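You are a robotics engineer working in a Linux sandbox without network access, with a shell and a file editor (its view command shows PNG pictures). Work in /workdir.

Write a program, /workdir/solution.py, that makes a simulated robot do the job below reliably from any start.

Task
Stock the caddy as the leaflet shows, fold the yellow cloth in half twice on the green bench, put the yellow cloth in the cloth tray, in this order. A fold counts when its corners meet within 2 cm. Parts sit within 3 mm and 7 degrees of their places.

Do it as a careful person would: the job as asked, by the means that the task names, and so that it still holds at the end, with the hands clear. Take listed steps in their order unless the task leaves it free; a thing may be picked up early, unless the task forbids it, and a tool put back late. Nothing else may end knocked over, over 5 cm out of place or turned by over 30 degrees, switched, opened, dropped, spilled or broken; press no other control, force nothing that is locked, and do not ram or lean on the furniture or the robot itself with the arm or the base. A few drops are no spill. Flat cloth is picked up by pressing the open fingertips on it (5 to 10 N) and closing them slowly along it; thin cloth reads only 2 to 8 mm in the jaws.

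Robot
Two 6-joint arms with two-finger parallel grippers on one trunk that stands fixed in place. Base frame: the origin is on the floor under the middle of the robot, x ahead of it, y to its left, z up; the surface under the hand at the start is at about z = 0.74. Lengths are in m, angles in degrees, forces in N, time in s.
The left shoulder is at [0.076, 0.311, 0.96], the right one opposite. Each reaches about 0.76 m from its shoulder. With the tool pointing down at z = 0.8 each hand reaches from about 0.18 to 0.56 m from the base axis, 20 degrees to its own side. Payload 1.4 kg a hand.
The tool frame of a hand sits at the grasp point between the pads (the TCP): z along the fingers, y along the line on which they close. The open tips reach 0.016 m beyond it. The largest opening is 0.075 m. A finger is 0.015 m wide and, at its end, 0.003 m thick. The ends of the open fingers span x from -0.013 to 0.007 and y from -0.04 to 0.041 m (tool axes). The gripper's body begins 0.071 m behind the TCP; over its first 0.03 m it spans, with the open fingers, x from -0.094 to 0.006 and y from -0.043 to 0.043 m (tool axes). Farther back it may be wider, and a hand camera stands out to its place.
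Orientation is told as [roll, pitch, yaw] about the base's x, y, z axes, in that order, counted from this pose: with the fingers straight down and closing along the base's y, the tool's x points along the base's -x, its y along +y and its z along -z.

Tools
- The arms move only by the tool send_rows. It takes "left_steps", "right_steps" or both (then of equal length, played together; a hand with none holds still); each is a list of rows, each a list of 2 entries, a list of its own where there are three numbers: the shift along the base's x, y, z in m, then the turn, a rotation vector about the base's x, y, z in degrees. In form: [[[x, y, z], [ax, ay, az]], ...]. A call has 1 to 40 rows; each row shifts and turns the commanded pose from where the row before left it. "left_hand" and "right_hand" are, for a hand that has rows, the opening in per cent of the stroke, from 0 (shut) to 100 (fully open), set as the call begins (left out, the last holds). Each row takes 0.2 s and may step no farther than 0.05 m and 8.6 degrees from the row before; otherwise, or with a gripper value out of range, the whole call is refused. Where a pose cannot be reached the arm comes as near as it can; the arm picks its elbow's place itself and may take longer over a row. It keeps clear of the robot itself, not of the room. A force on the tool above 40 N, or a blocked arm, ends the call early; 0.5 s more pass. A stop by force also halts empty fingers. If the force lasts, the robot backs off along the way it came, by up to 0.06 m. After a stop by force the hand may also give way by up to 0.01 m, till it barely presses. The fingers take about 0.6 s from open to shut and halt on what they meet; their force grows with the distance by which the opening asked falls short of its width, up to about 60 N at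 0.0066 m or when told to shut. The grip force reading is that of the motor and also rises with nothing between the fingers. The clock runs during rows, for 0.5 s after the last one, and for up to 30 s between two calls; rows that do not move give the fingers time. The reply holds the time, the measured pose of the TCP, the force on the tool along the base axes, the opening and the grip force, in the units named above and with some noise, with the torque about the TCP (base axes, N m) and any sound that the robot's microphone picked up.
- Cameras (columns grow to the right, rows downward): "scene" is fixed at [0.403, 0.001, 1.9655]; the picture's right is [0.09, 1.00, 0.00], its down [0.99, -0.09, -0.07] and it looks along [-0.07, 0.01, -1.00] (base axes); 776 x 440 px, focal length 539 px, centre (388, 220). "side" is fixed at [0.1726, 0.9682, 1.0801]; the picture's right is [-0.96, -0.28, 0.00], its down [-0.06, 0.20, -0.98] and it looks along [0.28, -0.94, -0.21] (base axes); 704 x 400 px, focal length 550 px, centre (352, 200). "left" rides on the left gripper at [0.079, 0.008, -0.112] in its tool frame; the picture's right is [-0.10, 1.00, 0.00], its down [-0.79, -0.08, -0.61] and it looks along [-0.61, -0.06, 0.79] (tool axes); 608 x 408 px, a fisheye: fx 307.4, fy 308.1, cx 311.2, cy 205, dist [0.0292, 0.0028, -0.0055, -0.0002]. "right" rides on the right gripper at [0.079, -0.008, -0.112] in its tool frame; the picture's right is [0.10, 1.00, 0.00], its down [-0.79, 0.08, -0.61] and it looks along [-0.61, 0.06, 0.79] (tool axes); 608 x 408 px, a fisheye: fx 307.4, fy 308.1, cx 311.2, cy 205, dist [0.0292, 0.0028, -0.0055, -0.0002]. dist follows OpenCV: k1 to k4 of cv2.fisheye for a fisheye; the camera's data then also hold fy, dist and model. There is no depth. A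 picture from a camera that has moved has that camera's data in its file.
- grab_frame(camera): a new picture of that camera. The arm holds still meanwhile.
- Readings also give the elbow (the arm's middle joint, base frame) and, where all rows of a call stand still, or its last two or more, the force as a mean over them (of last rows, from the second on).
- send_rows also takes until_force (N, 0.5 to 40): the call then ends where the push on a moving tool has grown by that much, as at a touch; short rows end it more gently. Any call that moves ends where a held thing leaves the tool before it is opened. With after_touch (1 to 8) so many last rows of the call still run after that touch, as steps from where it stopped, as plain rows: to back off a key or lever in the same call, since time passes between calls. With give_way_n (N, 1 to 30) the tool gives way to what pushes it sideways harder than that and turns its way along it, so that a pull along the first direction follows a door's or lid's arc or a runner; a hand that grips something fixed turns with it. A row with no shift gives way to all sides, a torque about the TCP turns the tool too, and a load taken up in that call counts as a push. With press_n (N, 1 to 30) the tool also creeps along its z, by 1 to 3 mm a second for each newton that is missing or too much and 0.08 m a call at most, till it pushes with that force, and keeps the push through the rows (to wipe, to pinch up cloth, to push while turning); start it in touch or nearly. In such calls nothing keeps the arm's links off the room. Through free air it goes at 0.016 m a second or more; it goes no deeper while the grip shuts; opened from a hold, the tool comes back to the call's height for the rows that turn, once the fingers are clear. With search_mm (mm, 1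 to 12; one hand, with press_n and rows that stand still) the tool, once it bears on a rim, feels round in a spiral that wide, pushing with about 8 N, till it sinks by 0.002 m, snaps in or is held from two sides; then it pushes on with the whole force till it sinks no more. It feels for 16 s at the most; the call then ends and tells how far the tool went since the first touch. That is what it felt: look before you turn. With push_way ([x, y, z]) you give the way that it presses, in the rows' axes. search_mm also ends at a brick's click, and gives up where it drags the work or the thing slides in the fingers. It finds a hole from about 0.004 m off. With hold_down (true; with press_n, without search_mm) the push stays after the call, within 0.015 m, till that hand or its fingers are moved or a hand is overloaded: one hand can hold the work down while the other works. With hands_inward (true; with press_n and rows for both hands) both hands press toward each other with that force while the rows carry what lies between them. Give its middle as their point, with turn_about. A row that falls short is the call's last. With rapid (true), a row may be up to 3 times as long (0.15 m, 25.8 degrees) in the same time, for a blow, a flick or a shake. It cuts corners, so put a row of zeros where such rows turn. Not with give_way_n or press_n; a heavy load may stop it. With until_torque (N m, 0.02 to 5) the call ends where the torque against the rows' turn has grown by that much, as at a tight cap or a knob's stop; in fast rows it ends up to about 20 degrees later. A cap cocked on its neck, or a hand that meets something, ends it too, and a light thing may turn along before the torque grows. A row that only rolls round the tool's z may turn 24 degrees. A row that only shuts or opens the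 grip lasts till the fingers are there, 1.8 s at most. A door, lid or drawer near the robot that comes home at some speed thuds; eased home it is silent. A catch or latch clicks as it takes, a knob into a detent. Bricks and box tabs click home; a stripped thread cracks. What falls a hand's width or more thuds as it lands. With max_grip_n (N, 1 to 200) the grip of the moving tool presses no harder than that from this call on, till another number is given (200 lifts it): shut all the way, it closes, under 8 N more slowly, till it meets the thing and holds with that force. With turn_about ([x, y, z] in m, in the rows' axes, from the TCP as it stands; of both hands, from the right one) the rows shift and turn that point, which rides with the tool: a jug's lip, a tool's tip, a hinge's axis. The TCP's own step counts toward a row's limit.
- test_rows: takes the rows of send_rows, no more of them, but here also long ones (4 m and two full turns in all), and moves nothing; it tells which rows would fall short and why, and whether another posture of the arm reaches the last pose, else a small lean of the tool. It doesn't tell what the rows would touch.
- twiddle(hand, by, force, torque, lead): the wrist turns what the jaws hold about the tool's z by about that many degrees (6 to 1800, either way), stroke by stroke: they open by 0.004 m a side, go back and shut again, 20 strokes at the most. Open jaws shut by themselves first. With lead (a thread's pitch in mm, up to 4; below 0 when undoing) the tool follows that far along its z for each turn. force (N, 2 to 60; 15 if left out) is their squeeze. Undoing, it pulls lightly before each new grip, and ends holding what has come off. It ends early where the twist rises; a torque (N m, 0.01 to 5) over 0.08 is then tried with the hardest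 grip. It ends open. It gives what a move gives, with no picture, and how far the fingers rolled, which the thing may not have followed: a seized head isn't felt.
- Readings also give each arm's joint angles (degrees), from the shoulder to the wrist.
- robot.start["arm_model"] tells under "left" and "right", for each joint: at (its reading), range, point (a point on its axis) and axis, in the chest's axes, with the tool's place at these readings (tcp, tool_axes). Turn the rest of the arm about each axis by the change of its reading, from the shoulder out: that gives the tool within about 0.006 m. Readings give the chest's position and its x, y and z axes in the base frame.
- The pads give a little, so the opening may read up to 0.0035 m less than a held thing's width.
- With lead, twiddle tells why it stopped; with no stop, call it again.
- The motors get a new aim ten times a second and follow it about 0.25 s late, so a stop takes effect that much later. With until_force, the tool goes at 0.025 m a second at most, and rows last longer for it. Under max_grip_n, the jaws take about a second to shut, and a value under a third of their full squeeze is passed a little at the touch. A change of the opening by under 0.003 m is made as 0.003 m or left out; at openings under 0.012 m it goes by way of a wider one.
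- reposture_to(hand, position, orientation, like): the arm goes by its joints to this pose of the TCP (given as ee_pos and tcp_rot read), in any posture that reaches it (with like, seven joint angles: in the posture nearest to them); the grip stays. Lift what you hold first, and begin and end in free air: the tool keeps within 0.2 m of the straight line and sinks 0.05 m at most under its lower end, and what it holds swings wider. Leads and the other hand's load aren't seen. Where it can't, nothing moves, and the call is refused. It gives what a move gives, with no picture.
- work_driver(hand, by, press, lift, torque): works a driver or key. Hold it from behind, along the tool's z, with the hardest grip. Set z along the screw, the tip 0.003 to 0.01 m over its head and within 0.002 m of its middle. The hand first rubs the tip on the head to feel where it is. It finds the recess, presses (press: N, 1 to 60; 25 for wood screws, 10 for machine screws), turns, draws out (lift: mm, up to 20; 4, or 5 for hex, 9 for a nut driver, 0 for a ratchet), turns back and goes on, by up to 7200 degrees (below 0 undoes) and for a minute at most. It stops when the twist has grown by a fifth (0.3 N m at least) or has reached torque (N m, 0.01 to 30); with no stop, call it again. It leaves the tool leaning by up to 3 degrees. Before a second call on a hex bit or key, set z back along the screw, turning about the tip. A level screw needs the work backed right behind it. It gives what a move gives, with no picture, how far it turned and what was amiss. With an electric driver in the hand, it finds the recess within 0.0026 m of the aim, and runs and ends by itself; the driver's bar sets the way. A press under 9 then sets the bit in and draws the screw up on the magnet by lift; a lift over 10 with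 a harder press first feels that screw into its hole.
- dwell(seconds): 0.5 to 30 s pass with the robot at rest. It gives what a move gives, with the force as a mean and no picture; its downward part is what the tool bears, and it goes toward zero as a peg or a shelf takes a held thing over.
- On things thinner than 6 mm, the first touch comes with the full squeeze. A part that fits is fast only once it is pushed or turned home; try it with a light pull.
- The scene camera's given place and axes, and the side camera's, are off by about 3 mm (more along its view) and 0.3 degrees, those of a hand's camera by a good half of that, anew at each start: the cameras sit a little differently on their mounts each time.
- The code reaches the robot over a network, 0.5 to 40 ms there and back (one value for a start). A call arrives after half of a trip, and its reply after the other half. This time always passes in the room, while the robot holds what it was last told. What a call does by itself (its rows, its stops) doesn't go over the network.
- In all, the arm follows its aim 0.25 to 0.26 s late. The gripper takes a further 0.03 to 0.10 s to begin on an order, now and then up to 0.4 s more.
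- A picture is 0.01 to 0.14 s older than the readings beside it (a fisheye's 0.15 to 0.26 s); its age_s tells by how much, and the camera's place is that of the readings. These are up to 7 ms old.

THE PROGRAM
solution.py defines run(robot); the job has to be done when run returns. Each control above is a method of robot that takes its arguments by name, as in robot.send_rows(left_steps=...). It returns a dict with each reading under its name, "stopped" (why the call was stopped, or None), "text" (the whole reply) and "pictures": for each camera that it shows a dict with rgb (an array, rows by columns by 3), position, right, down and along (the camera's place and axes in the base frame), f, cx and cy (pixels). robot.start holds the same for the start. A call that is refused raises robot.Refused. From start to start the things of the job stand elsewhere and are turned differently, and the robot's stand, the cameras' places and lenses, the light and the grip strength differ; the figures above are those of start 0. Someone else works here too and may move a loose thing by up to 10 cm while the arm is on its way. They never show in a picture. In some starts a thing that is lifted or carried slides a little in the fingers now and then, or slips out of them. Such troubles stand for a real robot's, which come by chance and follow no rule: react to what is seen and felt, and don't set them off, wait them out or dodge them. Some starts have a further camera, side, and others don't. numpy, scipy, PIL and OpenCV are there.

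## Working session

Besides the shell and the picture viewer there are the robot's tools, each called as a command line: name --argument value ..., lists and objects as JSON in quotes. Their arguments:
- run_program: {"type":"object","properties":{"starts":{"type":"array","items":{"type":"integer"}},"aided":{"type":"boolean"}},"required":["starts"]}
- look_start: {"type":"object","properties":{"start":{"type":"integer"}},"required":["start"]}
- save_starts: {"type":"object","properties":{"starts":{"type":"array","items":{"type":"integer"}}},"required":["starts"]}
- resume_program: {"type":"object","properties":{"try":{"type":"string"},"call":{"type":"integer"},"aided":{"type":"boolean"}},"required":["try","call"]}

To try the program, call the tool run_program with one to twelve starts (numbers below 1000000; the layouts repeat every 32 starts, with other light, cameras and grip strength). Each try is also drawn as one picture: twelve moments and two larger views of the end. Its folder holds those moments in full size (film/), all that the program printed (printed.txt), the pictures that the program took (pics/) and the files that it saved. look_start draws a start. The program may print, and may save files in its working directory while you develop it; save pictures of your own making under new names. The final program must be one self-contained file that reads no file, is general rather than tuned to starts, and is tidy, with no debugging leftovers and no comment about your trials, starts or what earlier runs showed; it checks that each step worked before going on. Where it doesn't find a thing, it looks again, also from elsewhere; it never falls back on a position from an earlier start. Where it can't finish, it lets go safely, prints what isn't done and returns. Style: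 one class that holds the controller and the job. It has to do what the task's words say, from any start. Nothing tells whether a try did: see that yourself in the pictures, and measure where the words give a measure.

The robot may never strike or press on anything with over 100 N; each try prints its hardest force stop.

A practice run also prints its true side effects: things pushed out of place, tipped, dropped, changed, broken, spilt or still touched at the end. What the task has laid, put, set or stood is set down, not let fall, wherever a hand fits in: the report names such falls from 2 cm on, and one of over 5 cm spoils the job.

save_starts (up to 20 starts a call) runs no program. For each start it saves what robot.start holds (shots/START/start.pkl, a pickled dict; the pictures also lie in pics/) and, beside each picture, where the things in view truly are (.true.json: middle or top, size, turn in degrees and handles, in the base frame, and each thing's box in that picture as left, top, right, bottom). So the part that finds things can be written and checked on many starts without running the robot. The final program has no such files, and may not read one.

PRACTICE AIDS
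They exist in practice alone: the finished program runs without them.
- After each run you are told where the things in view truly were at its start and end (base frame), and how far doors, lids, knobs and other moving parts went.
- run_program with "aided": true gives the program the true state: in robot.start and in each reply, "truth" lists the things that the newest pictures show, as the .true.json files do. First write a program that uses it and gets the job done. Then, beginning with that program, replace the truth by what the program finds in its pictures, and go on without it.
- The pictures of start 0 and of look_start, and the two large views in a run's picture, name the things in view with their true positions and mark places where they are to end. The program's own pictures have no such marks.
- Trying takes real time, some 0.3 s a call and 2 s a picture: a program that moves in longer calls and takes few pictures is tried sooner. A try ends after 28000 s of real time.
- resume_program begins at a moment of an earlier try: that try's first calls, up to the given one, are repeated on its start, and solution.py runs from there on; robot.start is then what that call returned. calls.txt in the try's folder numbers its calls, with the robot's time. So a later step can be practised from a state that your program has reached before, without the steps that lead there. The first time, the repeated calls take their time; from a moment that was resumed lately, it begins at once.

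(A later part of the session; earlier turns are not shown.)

```bash
cd /workdir; cat src/a_geometry.py
```

```text
"""Stock the caddy, fold the yellow cloth in half twice and lay it in the cloth tray.

The things are found by their colours and located by fitting their edges in the pictures.
One Kalman filter holds their places together with the errors of the arms and cameras, so
every picture also calibrates the arm that took it. Lengths are in m and angles in radians,
except in the tables of shapes, which are in mm.
"""
import itertools
import re
from types import SimpleNamespace as Bag

import cv2
import numpy as np
from numpy.linalg import inv, norm
from scipy.spatial import cKDTree
from scipy.spatial.transform import Rotation

MM = 0.001
DEG = np.pi / 180
TABLE = 0.74
CELL = 4 * MM
UP = np.array([0.0, 0.0, 1.0])
HANDS = ("left", "right")


# ---------------------------------------------------------------- poses

def rot_x(angle):
    c, s = np.cos(angle), np.sin(angle)
    return np.array([[1, 0, 0], [0, c, -s], [0, s, c]])


def rot_y(angle):
    c, s = np.cos(angle), np.sin(angle)
    return np.array([[c, 0, s], [0, 1, 0], [-s, 0, c]])


def rot_z(angle):
    c, s = np.cos(angle), np.sin(angle)
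    return np.array([[c, -s, 0], [s, c, 0], [0, 0, 1]])


def turn(vector):
    return cv2.Rodrigues(np.asarray(vector, float))[0]


def turn_vector(matrix):
    return Rotation.from_matrix(matrix).as_rotvec()


def pose(position=(0, 0, 0), rotation=np.eye(3)):
    frame = np.eye(4)
    frame[:3, :3], frame[:3, 3] = rotation, position
    return frame


def apply(frame, points):
    return np.asarray(points) @ frame[:3, :3].T + frame[:3, 3]


def shifted(frame, shift):
    return pose(shift) @ frame


def nudge(twist):
    return pose(twist[:3], turn(twist[3:]))


def difference(start, end):
    """The twist, in the axes of start, that nudges start onto end."""
    step = inv(start) @ end
    return np.r_[step[:3, 3], turn_vector(step[:3, :3])]


def blend(start, end, share):
    return start @ nudge(share * difference(start, end))


def unit(vector):
    return vector / np.maximum(norm(vector, axis=-1, keepdims=True), 1e-9)


def bearing(vector):
    return np.arctan2(vector[1], vector[0])


def heading_vector(angle):
    return np.array([np.cos(angle), np.sin(angle), 0.0])


def wrap(angle, period=2 * np.pi):
    return (angle + period / 2) % period - period / 2


def lattice(*axes):
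    return np.stack(np.meshgrid(*axes, indexing="ij"), -1).reshape(-1, len(axes))


# ---------------------------------------------------------------- the arms

SHOULDER = {"left": np.array([0.06, 0.3, 0.96]), "right": np.array([0.06, -0.3, 0.96])}
SHOULDER_LINK, UPPER_ARM, FOREARM, WRIST_LINK = 0.02, 0.264, (0.245, 0.06), 0.0739
WRIST_TO_TCP = np.array([0.044, 0.0, 0.1663])
FINGERS_DOWN = np.diag([-1.0, 1.0, -1.0])
JOINT_LOW = np.array([-140, -80, -66, -84, -84, -114]) * DEG
JOINT_HIGH = np.array([140, 114, 82, 84, 84, 114]) * DEG
JOINT_LAG = np.array([0.25, 0.65, 0.45, 0.45, 0.35, 0.3]) * DEG
JOINT_STIFFNESS = np.array([80.0, 80.0, 80.0, 10.0, 10.0, 10.0])
STROKE = 0.075
FINGER_TIP = 0.016


def chain(hand, q):
    """The tool's pose, and each joint's axis and a point on it."""
    base = rot_z(q[0])
    pitch = base @ rot_y(q[1] + q[2] + q[3])
    shoulder = SHOULDER[hand] + SHOULDER_LINK * base[:, 0]
    elbow = shoulder + UPPER_ARM * (base @ rot_y(q[1]))[:, 2]
    knuckle = elbow + base @ rot_y(q[1] + q[2]) @ (FOREARM[0], 0, FOREARM[1])
    wrist = knuckle + WRIST_LINK * pitch[:, 0]
    rotation = pitch @ rot_z(q[4]) @ rot_x(q[5]) @ rot_y(np.pi / 2)
    axes = [UP, base[:, 1], base[:, 1], base[:, 1], pitch[:, 2], rotation[:, 2]]
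    points = [SHOULDER[hand], shoulder, elbow, knuckle, wrist, wrist]
    return pose(wrist + rotation @ WRIST_TO_TCP, rotation), np.array(axes), np.array(points)


def forward(hand, q):
    return chain(hand, q)[0]


def levers(hand, q, point):
    """How a point that rides with the tool moves with each joint, one row a joint."""
    tool, axes, points = chain(hand, q)
    return np.cross(axes, apply(tool, point) - points)


def inverse(hand, tool):
    """The joint angles for a pose; out of reach, those of a pose near it with a joint at its limit."""
    wrist = apply(tool, -WRIST_TO_TCP) - SHOULDER[hand]
    azimuth = bearing(wrist)
    r = rot_z(-azimuth) @ tool[:3, :3] @ rot_y(-np.pi / 2)
    pitch = np.arctan2(-r[2, 0], r[0, 0])
    out = norm(wrist[:2]) - SHOULDER_LINK - WRIST_LINK * np.cos(pitch)
    up = wrist[2] + WRIST_LINK * np.sin(pitch)
    fore, crook = np.hypot(*FOREARM), np.arctan2(*FOREARM)
    bend = np.arccos(np.clip((out ** 2 + up ** 2 - UPPER_ARM ** 2 - fore ** 2) / (2 * UPPER_ARM * fore), -1, 1))
    elbow = np.clip(bend - crook, JOINT_LOW[2], JOINT_HIGH[2])
    shoulder = np.arctan2(out, up) - np.arctan2(fore * np.sin(elbow + crook), UPPER_ARM + fore * np.cos(elbow + crook))
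    return np.clip([azimuth, shoulder, elbow, wrap(pitch - shoulder - elbow), np.arcsin(np.clip(r[1, 0], -1, 1)),
                    np.arctan2(-r[1, 2], r[1, 1])], JOINT_LOW, JOINT_HIGH)


def joint_margin(q):
    return min((q - JOINT_LOW).min(), (JOINT_HIGH - q).min())


def leaning(heading, tilt):
    """The tool's axes with the fingers leaning from straight down toward a heading."""
    return rot_z(heading) @ rot_y(-tilt) @ FINGERS_DOWN


def read_tool(reply, hand):
    angles = Rotation.from_euler("xyz", reply[hand + "_tcp_rot"], degrees=True)
    return pose(reply[hand + "_ee_pos"], angles.as_matrix() @ FINGERS_DOWN)


def row_between(start, end):
    return np.array([end[:3, 3] - start[:3, 3], turn_vector(end[:3, :3] @ start[:3, :3].T) / DEG])


def straight(hand, start, end, count=None):
    """Joint angles along the straight way between two poses."""
    count = count or int(norm(end[:3, 3] - start[:3, 3]) / 0.03) + 1
    return [inverse(hand, blend(start, end, k / count)) for k in range(1, count + 1)]


# The gripper in its tool frame, in mm: a finger as (z, back edge, thickness), the rest as boxes.
FINGER = np.array([[-66, -97, 25], [-55, -97, 25], [-45, -78, 23], [-30, -52, 17], [-10, -35, 9], [16, -13, 3]])
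FINGER_FRONT = 7
HAND_BOXES = np.array([[[-97, -50, -108], [7, 50, -64]],
                       [[-80, -36, -215], [-8, 36, -108]],
                       [[7, -19, -135], [91, 19, -100]]])
HAND_CAMERA = np.array([0.079, 0.0, -0.112])


def hand_distance(points, opening):
    """Distance from the gripper of points given in its tool frame."""
    points = points / MM
    x, y, z = points[..., 0], abs(points[..., 1]) - opening / MM / 2, points[..., 2]
    back, thickness = (np.interp(z, FINGER[:, 0], FINGER[:, k]) for k in (1, 2))
    gaps = [np.stack([np.maximum(0.75 * (back - x), x - FINGER_FRONT), np.maximum(-y, y - thickness),
                      np.maximum(FINGER[0, 0] - z, z - FINGER[-1, 0])], -1)]
    gaps += [np.maximum(low - points, points - high) for low, high in HAND_BOXES]
    gaps = np.array(gaps)
    return (norm(np.maximum(gaps, 0), axis=-1) + np.minimum(gaps.max(-1), 0)).min(0) * MM


def body_margin(hand, tool):
    """How far the hand's camera and fingers stay outside the zone round the robot's own body."""
    margins = []
    for point, keep_off in ((apply(tool, HAND_CAMERA), 0.0), (tool[:3, 3], -0.02)):
        margins += [max(point[0] - 0.195, point[2] - 0.935) - keep_off,
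                    norm(point[:2] - SHOULDER[hand][:2]) - 0.115, norm(point[:2]) - 0.17]
    back = apply(tool, lattice((-0.09,), (-0.045, 0.045), (-0.07, -0.215)))
    return min(*margins, np.max([back[:, 0] - 0.14, abs(back[:, 1]) - 0.17, back[:, 2] - 0.96], 0).min())


def hand_hulls(opening):
    """Corners of convex pieces that together cover the gripper, in its tool frame."""
    hulls = [lattice(*box.T) for box in HAND_BOXES]
    for side, k in itertools.product((-1, 1), range(len(FINGER) - 1)):
        hulls.append(np.array([[x, side * (opening / MM / 2 + y), z] for z, back, thickness in FINGER[k:k + 2]
                               for x in (back, FINGER_FRONT) for y in (0, thickness)]))
    return [hull * MM for hull in hulls]


SHUT_HAND, OPEN_HAND = (np.concatenate(hand_hulls(opening)) for opening in (0, STROKE))


def hand_corners(opening):
    return SHUT_HAND + opening / STROKE * (OPEN_HAND - SHUT_HAND)


def hands_apart(first, second):
    """The gap between two grippers at these poses."""
    return min(hand_distance(apply(inv(a) @ b, SHUT_HAND), 0).min() for a, b in ((first, second), (second, first)))


def strain_of(hand, tool, opening, obstacles):
    """How awkward a pose of a hand is; infinite if it is out of reach or too tight."""
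    heights = apply(tool, hand_corners(opening))[:, 2] - TABLE
    if heights.min() < 2 * MM or body_margin(hand, tool) < 0:
        return np.inf
    q = inverse(hand, tool)
    margin = min(joint_margin(q), joint_margin(inverse(hand, shifted(tool, 0.04 * UP))))
    if margin < 1.5 * DEG:
        return np.inf
    near = obstacles[norm(obstacles - tool[:3, 3], axis=1) < 0.2]
    room = min(hand_distance(apply(inv(tool), near), opening).min(initial=1), heights[:8 * len(HAND_BOXES)].min())
    if room < MM:
        return np.inf
    sight = np.linspace(apply(tool, HAND_CAMERA), tool[:3, 3] - 0.03 * UP, 12)[:-2]
    blocked = norm(near[:, None] - sight, axis=2).min(initial=1) < 12 * MM
    return (10 * MM / room) ** 2 + (8 * DEG / margin) ** 2 + blocked + norm(q[4:]) ** 2 / 2


def arm_hulls(hand, q, opening):
    """Corners of convex pieces that together cover an arm, in the base frame."""
    tool, _, joints = chain(hand, q)
    cube = lattice(*[(-0.04, 0.04)] * 3) @ rot_z(q[0]).T
    return ([apply(tool, hull) for hull in hand_hulls(opening)]
            + [np.r_[start + cube, end + cube] for start, end in zip(joints[1:4], joints[2:5])])


# ---------------------------------------------------------------- the things

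def solid(profile, at=(0, 0), half=None, bore=None, marks=None):
    """An upright solid from its (radius, height) profile: round, or a box grown by the radius.

    marks lists the profile's corners that show as lines even where they are not on the outline.
    """
    return Bag(profile=np.array(profile) * MM, at=np.array(at) * MM, marks=marks,
               half=None if half is None else np.array(half) * MM, bore=None if bore is None else bore * MM)


def distance(shape, points):
    """Roughly the signed distance of points from a shape, which is a list of solids."""
    nearest = np.full(points.shape[:-1], np.inf)
    for part in shape:
        x, y, z = points[..., 0] - part.at[0], points[..., 1] - part.at[1], points[..., 2]
        r = np.hypot(x, y) if part.half is None else np.maximum(abs(x) - part.half[0], abs(y) - part.half[1])
        side = r - np.interp(z, part.profile[:, 1], part.profile[:, 0])
        if part.bore is not None:
            side = np.maximum(side, part.bore - r)
        ends = np.maximum(part.profile[0, 1] - z, z - part.profile[-1, 1])
        nearest = np.minimum(nearest, np.maximum(side, ends))
    return nearest


def midpoints(start, end, step):
    count = max(1, round(norm(end - start) / step))
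    return start + (np.arange(count)[:, None] + 0.5) / count * (end - start)


def loop(part, radius, height, step):
    """Points round a solid at one height, and the level directions that point out of it."""
    if part.half is None:
        count = max(4, round(2 * np.pi * radius / step))
        angles = 2 * np.pi * np.arange(count) / count
        out = np.c_[np.cos(angles), np.sin(angles)]
        points = radius * out
    else:
        corners = np.array([[1, 1], [-1, 1], [-1, -1], [1, -1]]) * (part.half + radius)
        sides = [midpoints(corners[k - 1], corners[k], step) for k in range(4)]
        out = np.repeat([[1, 0], [0, 1], [-1, 0], [0, -1]], [len(side) for side in sides], 0)
        points = np.concatenate(sides)
    return np.c_[points + part.at, np.full(len(points), height)], np.c_[out, np.zeros(len(out))]


def skin(shape, step):
    """Evenly spread points on a shape's outside, and their normals."""
    points, normals = [], []
    for part in shape:
        inner = part.bore if part.bore is not None else 0.0 if part.half is None else -part.half.min()
        outline = np.r_[part.profile, [[inner, part.profile[-1, 1]]]]
        for start, end in zip(outline, outline[1:]):
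            outward, upward = unit(end - start)[::-1] * (1, -1)
            for radius, height in midpoints(start, end, step):
                ring, out = loop(part, radius, height, step)
                points.append(ring)
                normals.append(outward * out + upward * UP)
    points, normals = np.concatenate(points), np.concatenate(normals)
    bare = distance(shape, points + 0.5 * MM * normals) > 0
    return points[bare], normals[bare]


def edges(shape, eye, step):
    """Points on the creases, marks and outlines of a shape as seen from eye, and their directions."""
    points, directions = [], []

    def add_line(start, end):
        points.append(midpoints(start, end, step))
        directions.append(np.tile(unit(end - start), (len(points[-1]), 1)))

    for part in shape:
        low, high = part.profile[0, 1], part.profile[-1, 1]
        toward = eye[:2] - part.at
        slopes = np.diff(np.r_[[[0, low]], part.profile, [[0, high]]], axis=0)
        bores = [] if part.bore is None else [(part.bore, low), (part.bore, high)]
        for k, (radius, height) in enumerate([*part.profile, *bores]):
            ring, out = loop(part, radius, height, step)
            if part.marks is not None and k not in part.marks:
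                before, after = (rise * (out[:, :2] @ toward - radius) - run * (eye[2] - height)
                                 for run, rise in slopes[k:k + 2])
                ring, out = ring[before * after < 0], out[before * after < 0]
            points.append(ring)
            directions.append(np.cross(UP, out))
        for (r0, z0), (r1, z1) in zip(part.profile, part.profile[1:]):
            if part.half is not None:
                for sign in lattice((-1, 1), (-1, 1)):
                    add_line(np.r_[part.at + sign * (part.half + r0), z0], np.r_[part.at + sign * (part.half + r1), z1])
            elif z1 - z0 > MM:
                cosine = (r0 + (r1 - r0) * (eye[2] - z0) / (z1 - z0)) / max(norm(toward), 1e-9)
                for side in (-1, 1) if abs(cosine) < 1 else ():
                    out = heading_vector(bearing(toward) + side * np.arccos(cosine))
                    add_line(np.r_[part.at, z0] + r0 * out, np.r_[part.at, z1] + r1 * out)
    return np.concatenate(points), np.concatenate(directions)


def hidden(points, eye, bodies):
    """Which points lie behind any of the bodies, each a (kind, pose), as seen from eye."""
    rays = unit(eye - points)
    steps = np.r_[np.arange(1.2, 40, 1.2), np.arange(40, 200, 3)] * MM
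    covered = np.zeros(len(points), bool)
    for kind, frame in bodies:
        offset = apply(frame, kind.middle) - points
        passing = norm(offset - rays * np.maximum((offset * rays).sum(1, keepdims=True), 0), axis=1)
        near = np.flatnonzero((passing < kind.reach) & ~covered)
        probes = apply(inv(frame), points[near, None] + steps[:, None] * rays[near, None])
        covered[near] = (distance(kind.shape, probes.astype(np.float32)) < -0.25 * MM).any(1)
    return covered


def kind_of(shape, paint, step=5 * MM, squeeze=25, **more):
    """A kind of thing. paint lists (colour, lowest, highest) bands of its surface, the telling one first."""
    points, normals = skin(shape, step)
    low, high = points.min(0), points.max(0)
    bands = [(colour, (points[:, 2] >= start * MM) & (points[:, 2] <= end * MM)) for colour, start, end in paint]
    return Bag(shape=shape, points=points, normals=normals, bands=bands, middle=(low + high) / 2,
               reach=norm(high - low) / 2 + step, height=high[2], round=shape[0].half is None,
               half=np.maximum(high, -low)[:2], squeeze=squeeze, **more)


FLOOR, RIM, WALL = 10.5, 33.5, 3
ITEMS = {
    "tissue pack": kind_of(
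        [solid([(0, 0), (0, 70)], half=(9.9, 25.9))],
        [("blue", 0, 71)], socket=(60, 30), holds=(54, 60, 66)),
    "dropper bottle": kind_of(
        [solid([(14.2, 0), (15.8, 2), (15.8, 25), (15.8, 50.5), (8.3, 63.5)], marks=(2, 3)),
         solid([(9.6, 63.5), (9.6, 77.5)], marks=(0,)), solid([(4.9, 77.5), (4.9, 95)], marks=())],
        [("brown", 51, 63), ("murky", 0, 24), ("label", 26, 49), ("black", 64, 96)], socket=(0, 30), holds=(47, 52)),
    "air blower": kind_of(
        [solid([(18.5, 0), (21.3, 2.7), (21.3, 50.7), (18.7, 62.8), (7.8, 74.6)], marks=()),
         solid([(5.4, 74.6), (1.7, 115)], marks=(0,))],
        [("red", 0, 73)], squeeze=10, socket=(-66, 30), holds=(49, 54)),
    "finger cot jar": kind_of(
        [solid([(18.8, 0), (18.8, 49)], marks=()), solid([(19.8, 49), (19.8, 60)])],
        [("orange", 50, 61), ("label", 0, 48)], socket=(60, -34.3), holds=(50, 56)),
    "swab tube": kind_of(
        [solid([(10.8, 0), (10.8, 63)], marks=()), solid([(11.8, 63), (11.8, 78)])],
        [("green", 64, 79), ("label", 38, 60)], step=4 * MM, socket=(0, -34.3), holds=(67, 73)),
    "inspection torch": kind_of(
        [solid([(8.7, 0), (8.7, 53.6)], marks=()), solid([(10.5, 53.6), (10.5, 70)])],
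        [("purple", 0, 52), ("white", 69.5, 71)], step=4 * MM, socket=(-66, -34.3), holds=(58, 65)),
}
LEAFLET_STEPS = (("tissue pack", "dropper bottle", "air blower"), ("finger cot jar", "swab tube", "inspection torch"))
BORES = {"dropper bottle": 17.3, "air blower": 22.7, "finger cot jar": 20.2, "swab tube": 12.2, "inspection torch": 10.1}
CADDY = kind_of(
    [solid([(0, 0), (0, FLOOR)], half=(97.8, 63.6)),
     solid([(WALL, FLOOR), (WALL, RIM)], ITEMS["tissue pack"].socket, half=(11.2, 27.2), bore=0),
     *(solid([(bore + WALL, FLOOR), (bore + WALL, RIM)], ITEMS[name].socket, bore=bore) for name, bore in BORES.items())],
    [("grey", 0, 40)], step=9 * MM)
TRAY = kind_of(
    [solid([(0, 0), (0, 4)], half=(104, 104), marks=()), solid([(5, 0), (5, 22)], half=(104, 104), bore=0)],
    [("white", 0, 30)], step=16 * MM)
KINDS = {"caddy": CADDY, "tray": TRAY, **ITEMS}
```

```bash
cd /workdir; cat src/c_core.py
```

```text
# ---------------------------------------------------------------- the job

# Standard deviations of an arm's errors: joint offsets, play, sag for each m of lever,
# what wanders with the posture, and the twist of the camera on its mount.
ARM_DOUBT = np.array([[1.6 * DEG] * 6, [0.15 * DEG] * 5 + [0.4 * DEG], [0.01 * DEG] + [2.5 * DEG] * 2 + [6 * DEG] * 3,
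                      [0.2 * DEG] * 6, [1.5 * MM] * 3 + [0.2 * DEG] * 3])
USUAL_PLAY = np.array([0.25, 0.1, 0.15, 0.15, 0.2, 0.3]) * DEG
SCENE_DOUBT = np.array([3 * MM, 3 * MM, 6 * MM] + [0.3 * DEG] * 3)
HAND_WEIGHT_AT = np.array([-0.035, 0.0, -0.1])
SHEET = 0.296
TIP = np.array([0.006, 0.0, FINGER_TIP])
SIDE = {"left": 1, "right": -1}
WORK_PLACE = np.array([0.42, -0.04])
# By the number of folds made: how high the cloth's corners stand in mm, and where in its frame the hands press to slide it.
CORNER_HEIGHTS = ((2, 2, 2, 2), (10, 10, 4, 4), (14, 14, 9, 9))
PRESS_SPOTS = (((-0.08, 0.11, 0), (-0.08, -0.11, 0)), ((-0.105, 0.03, 0), (0.105, -0.025, 0)))
P = dict(w=(0.046, 0.046), f=(10, 12), g=(5, 5, 15), firm=(200, 200), pull=(3.5, 3.5), stretch=(0.008, 0.006), tent=(0.016, 0.02), lift=(0.005, 0.007),
         low=0.008, hang=0.16, sweep=(0.08, 0.08, 0.06), roll=(45, 45), spot=-0.10, spread=(0.03, 0.03),
         inset=((0.014, 0.014), (0.018, 0.014)), tilts=(((15, 22, 30, 38),) * 2, ((35,), (35,))), slide=6, rel=0.025,
         ease=22, scoop=8, over=0.006, deep=0.026, roll3=(40, 30, 15), rub=4, even=0.016, vee=0.026)
STILL = [[0.0] * 3] * 2
# Grasps as (the fingers' tilt against the item's axis in degrees, how far the TCP stays off that axis in mm).
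UPRIGHT_GRASPS = [(tilt, 0) for tilt in (10, 0, 16, 22, 28, 32, 36, 40, 44, 48, 54)]
LYING_GRASPS = [(tilt, back) for back in (2, 6, 10, 14) for tilt in (58, 64, -50, -56, 90, -90)]


class Job:
    """Moves the arms, keeps track of the things, and does the steps of the job.

    A step that goes wrong raises RuntimeError; the loop round it looks again and tries anew.
    """

    def __init__(self, robot):
        self.robot = robot
        sizes = {"scene": 6, **dict.fromkeys(HANDS, ARM_DOUBT.size), **dict.fromkeys(KINDS, 6), "cloth": 12}
        ends = np.cumsum(list(sizes.values()))
        self.slot = {name: slice(end - size, end) for (name, size), end in zip(sizes.items(), ends)}
        self.errors = np.zeros(ends[-1])
        self.doubt = np.diag(np.r_[SCENE_DOUBT, ARM_DOUBT.ravel(), ARM_DOUBT.ravel(), np.zeros(6 * len(KINDS) + 12)] ** 2)
        pictures = robot.start["pictures"]
        self.scene_pose = camera_pose(pictures["scene"])
        self.tone = dict.fromkeys(("scene", *HANDS), np.array([-0.2, -0.18, 4.6], np.float32))
        self.arms, self.things, self.leaflet, self.view, self.overview = {}, {}, None, None, None
        self.cloth, self.cloth_yaw, self.folds, self.ground = None, 0.0, 0, TABLE
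        for hand in HANDS:
            tool = read_tool(robot.start, hand)
            q = inverse(hand, tool)
            self.arms[hand] = Bag(q=q, aim=tool, way=np.zeros(6), slack=np.zeros(6), opening=STROKE,
                                  mount=inv(tool) @ camera_pose(pictures[hand]))
            self.errors[self.slot[hand]].reshape(5, 6)[1] = USUAL_PLAY
            self.note_joints(hand, q)

    # ---- where things are

    def link_error(self, hand, errors, slack, lever):
        offset, play, sag, wander, _ = errors[self.slot[hand]].reshape(5, 6)
        return offset - play * slack + sag * lever + wander

    def joints(self, hand, errors=None):
        """The true joint angles of an arm."""
        arm = self.arms[hand]
        return arm.q + self.link_error(hand, self.errors if errors is None else errors, arm.slack, arm.lever)

    def frame(self, name, errors=None):
        """The true pose of a hand's tool or of a thing; None is the base."""
        errors = self.errors if errors is None else errors
        if name is None:
            return np.eye(4)
        if name in HANDS:
            return forward(name, self.joints(name, errors))
        thing = self.things[name]
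        return self.frame(thing.parent, errors) @ thing.local @ nudge(errors[self.slot[name]])

    def eye(self, camera, errors=None):
        errors = self.errors if errors is None else errors
        mounted = self.scene_pose if camera == "scene" else self.frame(camera, errors) @ self.arms[camera].mount
        return mounted @ nudge(errors[self.slot[camera]][-6:])

    def sensitivity(self, function, *names):
        """How the pose that function makes of the errors twists with each one that bears on the names."""
        columns, names = set(), list(names)
        for name in filter(None, names):
            columns.update(range(len(self.errors))[self.slot[name]])
            names += [self.things[name].parent] if name in self.things else []
        now, matrix = function(self.errors), np.zeros((6, len(self.errors)))
        for column in columns:
            step = inv(now) @ function(self.errors + 1e-6 * (np.arange(len(self.errors)) == column))
            matrix[:, column] = step[[0, 1, 2, 2, 0, 1], [3, 3, 3, 1, 2, 0]] / 1e-6
        return matrix

    def enter(self, name, parent, frame, doubt):
        """Starts afresh on a thing that is at about this pose."""
        slot = self.slot[name]
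        self.things[name] = Bag(parent=parent, local=inv(self.frame(parent)) @ frame)
        self.errors[slot] = self.doubt[slot] = self.doubt[:, slot] = 0
        self.doubt[slot, slot] = doubt

    def attach(self, name, parent):
        """From now on the thing rides with a hand or the caddy, or with None stands on the bench."""
        def local(errors):
            return inv(self.frame(parent, errors)) @ self.frame(name, errors)

        change = np.eye(len(self.errors))
        change[self.slot[name]] = self.sensitivity(local, name, parent)
        self.things[name] = Bag(parent=parent, local=local(self.errors))
        self.errors[self.slot[name]] = 0
        self.doubt = change @ self.doubt @ change.T

    def loosen(self, name, doubt):
        self.doubt[self.slot[name], self.slot[name]] += doubt

    def bodies(self, *but):
        return [(KINDS[name], self.frame(name)) for name in self.things if name not in but]

    def children(self, parent):
        return [name for name, thing in self.things.items() if thing.parent == parent]

    # ---- looking

    def measure(self, camera, name, extra=None):
        """Fits a thing to the newest picture and, if that convinces, learns from it.

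        extra is further doubt about the thing's pose, which is kept only if the fit convinces.
        """
        def relative(errors):
            return inv(self.eye(camera, errors)) @ self.frame(name, errors)

        kind, view, frame = KINDS[name], self.view, self.frame(name)
        view.pose = self.eye(camera)
        sight = apply(inv(frame), view.pose[:3, 3]) - kind.middle
        if norm(project(view, apply(frame, kind.middle)) - view.centre) > 420 or camera in HANDS and norm(sight) > 0.42:
            return None
        extra = np.zeros((6, 6)) if extra is None else extra
        matrix = self.sensitivity(relative, camera, name)
        blur = 0.3 * norm(sight) / view.focal[0]
        flaw = np.diag([blur ** 2] * 3 + [(blur / kind.reach) ** 2] * 3)
        flaw[:3, :3] += np.outer(sight, sight) * (blur / kind.reach) ** 2 * 4
        prior = matrix @ self.doubt @ matrix.T + extra + flaw
        fit = register(view, kind, frame, prior, self.bodies(name))
        if convincing(fit) and fit.surprise < 6:
            self.loosen(name, extra)
            gain = self.doubt @ matrix.T @ inv(prior)
            linear = relative(self.errors) @ nudge(fit.twist)
            self.errors += gain @ fit.twist
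            self.errors += gain @ (difference(relative(self.errors), linear) - flaw @ inv(prior) @ fit.twist)
            self.doubt -= gain @ (prior - fit.covariance) @ gain.T
            self.doubt = (self.doubt + self.doubt.T) / 2
            view.seen[name], view.pose = fit, self.eye(camera)
        return fit

    def take_picture(self, camera):
        picture = self.robot.grab_frame(camera=camera)["pictures"][camera]
        if camera in HANDS:
            self.note_joints(camera, inverse(camera, camera_pose(picture) @ inv(self.arms[camera].mount)))
        view = self.view = view_of(picture, self.tone[camera])
        self.tone[camera], view.pose, view.seen, view.camera = view.tone, self.eye(camera), {}, camera
        hulls = [self.leaflet] if camera == "scene" and self.leaflet is not None else []
        for hand, arm in self.arms.items():
            if hand == camera:
                view.shade = 0.8
                own = hand_hulls(arm.gap)
                hulls += [apply(self.frame(hand), hull) for hull in own[:1] + own[len(HAND_BOXES):]]
            else:
                hulls += arm_hulls(hand, self.joints(hand), arm.gap)
        mask_out(view, hulls)

    def look(self, camera):
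        """Takes a picture and measures the known things in it. Gives the names of those seen."""
        self.take_picture(camera)
        for name in KINDS:
            if name in self.things and self.things[name].parent in HANDS:
                self.measure_held(camera, name)
            elif name in self.things and (name != "tray" or camera == "scene"):
                self.measure(camera, name, resting_doubt(self.frame(name), 0.25 * MM, 0.1 * DEG, tipping=0))
        return set(self.view.seen)

    def measure_held(self, camera, name):
        """Measures a thing in the fingers, allowing for ever larger slides until a fit convinces."""
        if camera != self.things[name].parent:
            return
        closing = self.frame(name)[:3, :3].T @ self.frame(camera)[:3, 1]
        grip = apply(inv(self.frame(name)), self.frame(camera)[:3, 3])
        pivoting = np.r_[np.cross(grip, closing), closing]
        for slide, swing in ((0.5 * MM, 0.7 * DEG), (4 * MM, 4 * DEG), (8 * MM, 10 * DEG)):
            extra = np.diag(np.square([0.3 * slide] * 2 + [slide] + [0.2 * swing] * 3))
            self.measure(camera, name, extra + np.outer(pivoting, pivoting) * swing ** 2)
            if name in self.view.seen:
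                return

    def find(self, name, within=None, lying=False, better_than=0.0):
        """Searches the newest picture for a thing on the bench: everywhere, or within a distance of its last place."""
        step = (8 if name in ("caddy", "tray") else 5) * MM
        if within is not None:
            places = apply(self.frame(name), KINDS[name].middle)[:2] + lattice(*[np.arange(-within, within, step)] * 2)
        else:
            places = lattice(np.arange(0.18, 0.82, step), np.arange(-0.78 if name == "tray" else -0.2, 0.75, step))
        if self.leaflet is not None:
            behind = unit(self.leaflet[2] - self.leaflet[0])[:2]
            places = places[(places - self.leaflet[0, :2]) @ behind < -0.01]
        fit = detect(self.view, KINDS[name], places, self.bodies(name, *self.children(name)), lying)
        if fit is None or fit.quality < better_than:
            return False
        yaw = 0 if KINDS[name].round and not lying else 5 * DEG
        self.enter(name, None, fit.pose, resting_doubt(fit.pose, 10 * MM, yaw))
        self.measure(self.view.camera, name)
        return True

    # ---- moving

    def note_joints(self, hand, q, turned_at=None):
        """Takes in a new reading of the motors; turned_at is where each one last set out in its present way."""
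        arm, wander = self.arms[hand], self.slot[hand].start + 18 + np.arange(6)
        play = np.maximum(self.errors[self.slot[hand]][6:12], 0.1 * DEG)
        since, slack = turned_at or (arm.q, arm.slack)
        kept = np.exp(-norm(q - arm.q) / (30 * DEG))
        self.errors[wander] *= kept
        self.doubt[wander] *= kept
        self.doubt[:, wander] *= kept
        self.doubt[wander, wander] += (1 - kept ** 2) * ARM_DOUBT[3] ** 2 + (0.05 * DEG) ** 2
        arm.q, arm.slack = q, np.clip(slack + (q - since) / play, -1, 1)
        arm.lever = -levers(hand, q, HAND_WEIGHT_AT)[:, 2]
        arm.gap = getattr(arm, "gap", STROKE)

    def note_reply(self, reply, turned_at=None):
        for hand, arm in self.arms.items():
            self.note_joints(hand, inverse(hand, read_tool(reply, hand)), (turned_at or {}).get(hand))
            arm.gap, arm.force = reply[hand + "_finger_gap"], np.array(reply[hand + "_ft_force"])

    def take_aim(self, hand):
        """Makes the commanded pose, which is unknown at first and after a stop, the present one."""
        arm = self.arms[hand]
        arm.aim = forward(hand, arm.q)
        angles = Rotation.from_matrix(arm.aim[:3, :3] @ FINGERS_DOWN).as_euler("xyz", degrees=True)
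        try:
            self.note_reply(self.robot.reposture_to(hand=hand, position=arm.aim[:3, 3].tolist(), orientation=angles.tolist()))
        except self.robot.Refused:
            pass

    def send(self, rows, turned_at=None, **options):
        """Plays rows, given for each hand. A call that ends early is a setback."""
        for first in range(0, len(next(iter(rows.values()))), 40):
            reply = self.robot.send_rows(**{hand + "_steps": steps[first:first + 40] for hand, steps in rows.items()},
                                         **options)
            short = np.array(re.findall(r"short by ([\d.]+) m and ([\d.]+) degrees", reply["text"]), float)
            if reply["stopped"] or "out of reach" in reply["text"]:
                self.note_reply(reply)
                for hand in rows:
                    self.take_aim(hand)
                if reply["stopped"] or not short.size or (short > (0.008, 6)).any():
                    raise RuntimeError(reply["stopped"] or "a pose is out of reach")
                return
        self.note_reply(reply, turned_at)

    def follow(self, paths, pace=0.04, push=None, pushing=False, settle=1, **options):
        """Moves the hands together through equally many true joint angles, by at most pace in a row.

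        The commands lead the joints by their friction and play. push gives the force that each
        hand's fingertips are to bear on something at the end or, with pushing, all along.
        """
        aims, turned_at = {}, {}
        for hand, path in paths.items():
            arm, before = self.arms[hand], self.joints(hand)
            since, slack, aims[hand] = arm.q.copy(), arm.slack.copy(), [arm.aim]
            for q in path:
                way = np.clip(arm.way + (q - before) / (0.08 * DEG), -1, 1)
                motors = q - self.link_error(hand, self.errors, way, -levers(hand, q, HAND_WEIGHT_AT)[:, 2])
                turning = (way * arm.way < 0) & (q is not path[0])
                since[turning], slack[turning] = (before - q + motors)[turning], arm.way[turning]
                arm.way, before = way, q
                lead = JOINT_LAG * way
                if push is not None and (pushing or q is path[-1]):
                    lead = lead + levers(hand, q, TIP) @ push[hand] / JOINT_STIFFNESS
                aims[hand].append(forward(hand, motors + lead))
            arm.aim, turned_at[hand] = aims[hand][-1], (since, slack)
        rows = {hand: [] for hand in paths}
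        for k in range(len(next(iter(paths.values())))):
            steps = {hand: row_between(aims[hand][k], aims[hand][k + 1]) for hand in paths}
            count = int(max(max(norm(shift) / pace, norm(spin) / 8) for shift, spin in steps.values())) + 1
            for hand, step in steps.items():
                rows[hand] += [(step / count).tolist()] * count
        self.send({hand: steps + [STILL] * settle for hand, steps in rows.items()}, turned_at, **options)

    def move(self, goals, **options):
        """Moves the hands straight to true poses."""
        count = int(max(norm(goal[:3, 3] - self.frame(hand)[:3, 3]) for hand, goal in goals.items()) / 0.03) + 1
        self.follow({hand: straight(hand, self.frame(hand), goal, count) for hand, goal in goals.items()}, **options)

    def grip(self, openings, force=200, rows=2):
        for hand, opening in openings.items():
            self.arms[hand].opening = min(opening, STROKE)
        self.send({hand: [STILL] * rows for hand in openings}, max_grip_n=force,
                  **{hand + "_hand": 100 * self.arms[hand].opening / STROKE for hand in openings})

    def obstacles(self, *but):
        """Points on everything that stands on the bench."""
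        points = [apply(self.frame(name), KINDS[name].points) for name, thing in self.things.items()
                  if name not in but and thing.parent not in HANDS]
        if self.leaflet is not None:
            points += [midpoints(low, high, 0.02) for low, high in
                       zip(np.linspace(*self.leaflet[:2], 22), np.linspace(*self.leaflet[2:], 22))]
        return np.concatenate(points + [np.zeros((1, 3))])

    def room(self, hand, tool, obstacles):
        """The clearance of a hand, and of what it carries, at a pose."""
        near = obstacles[norm(obstacles - tool[:3, 3], axis=1) < 0.22]
        gaps = [hand_distance(apply(inv(tool), near), self.arms[hand].gap).min(initial=1),
                apply(tool, hand_corners(self.arms[hand].gap))[:, 2].min() - TABLE]
        for name in self.children(hand):
            carried = tool @ inv(self.frame(hand)) @ self.frame(name)
            gaps += [distance(KINDS[name].shape, apply(inv(carried), near)).min(initial=1),
                     apply(carried, KINDS[name].points)[:, 2].min() - TABLE]
        return min(gaps)

    def way_to(self, hand, goal):
        """Joint angles up from here, across as low as is clear of the things, and down to the goal."""
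        start, obstacles, best = self.frame(hand), self.obstacles(), None
        for height in np.arange(min(start[2, 3], goal[2, 3]), 1.06, 0.02):
            ends = [shifted(end, max(height - end[2, 3], 0) * UP) for end in (start, goal)]
            first, last = (inverse(hand, end) for end in ends)
            across = np.linspace(first, last, int(abs(last - first).max() / (5 * DEG)) + 2)
            tools = [forward(hand, q) for q in across]
            spare = min(min(self.room(hand, tool, obstacles) - 0.022, body_margin(hand, tool) + 0.005) for tool in tools)
            if best is None or spare > best[0]:
                rise = straight(hand, start, ends[0]) if height > start[2, 3] else []
                descent = straight(hand, ends[1], goal) if height > goal[2, 3] else []
                best = spare, rise + list(across[1:]) + descent
            if spare > 0:
                break
        return best[1]

    def travel(self, goals):
        """Takes the hands to true poses over everything that stands in between."""
        paths = {hand: self.way_to(hand, goal) for hand, goal in goals.items()}
        count = max(len(path) for path in paths.values())
        self.follow({hand: path + [path[-1].copy() for _ in range(count - len(path))] for hand, path in paths.items()})

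    def park(self, *hands):
        """Draws the hands back beside the shoulders: out of the scene camera's way, yet clear of the wall on the right."""
        headings = {"left": 80 * DEG, "right": -52 * DEG}
        self.travel({hand: pose(SHOULDER[hand] + 0.23 * heading_vector(headings[hand]) + 0.02 * UP,
                                leaning(headings[hand], 10 * DEG)) for hand in hands})

    def peer(self, hand, place, side=0.0):
        """Looks at a place on the bench from above, with the fingers just beyond it and out of the way."""
        toward = place - SHOULDER[hand]
        tilt, short = (np.interp(norm(toward[:2]), (0.42, 0.62), span) for span in ((10 * DEG, 30 * DEG), (0.03, 0.12)))
        heading = bearing(toward) + side
        position = SHOULDER[hand] + np.clip(norm(toward[:2]) - short, 0.25, 0.55) * heading_vector(heading) - 0.04 * UP
        self.travel({hand: pose(position, leaning(heading, tilt))})
        return self.look(hand)
```

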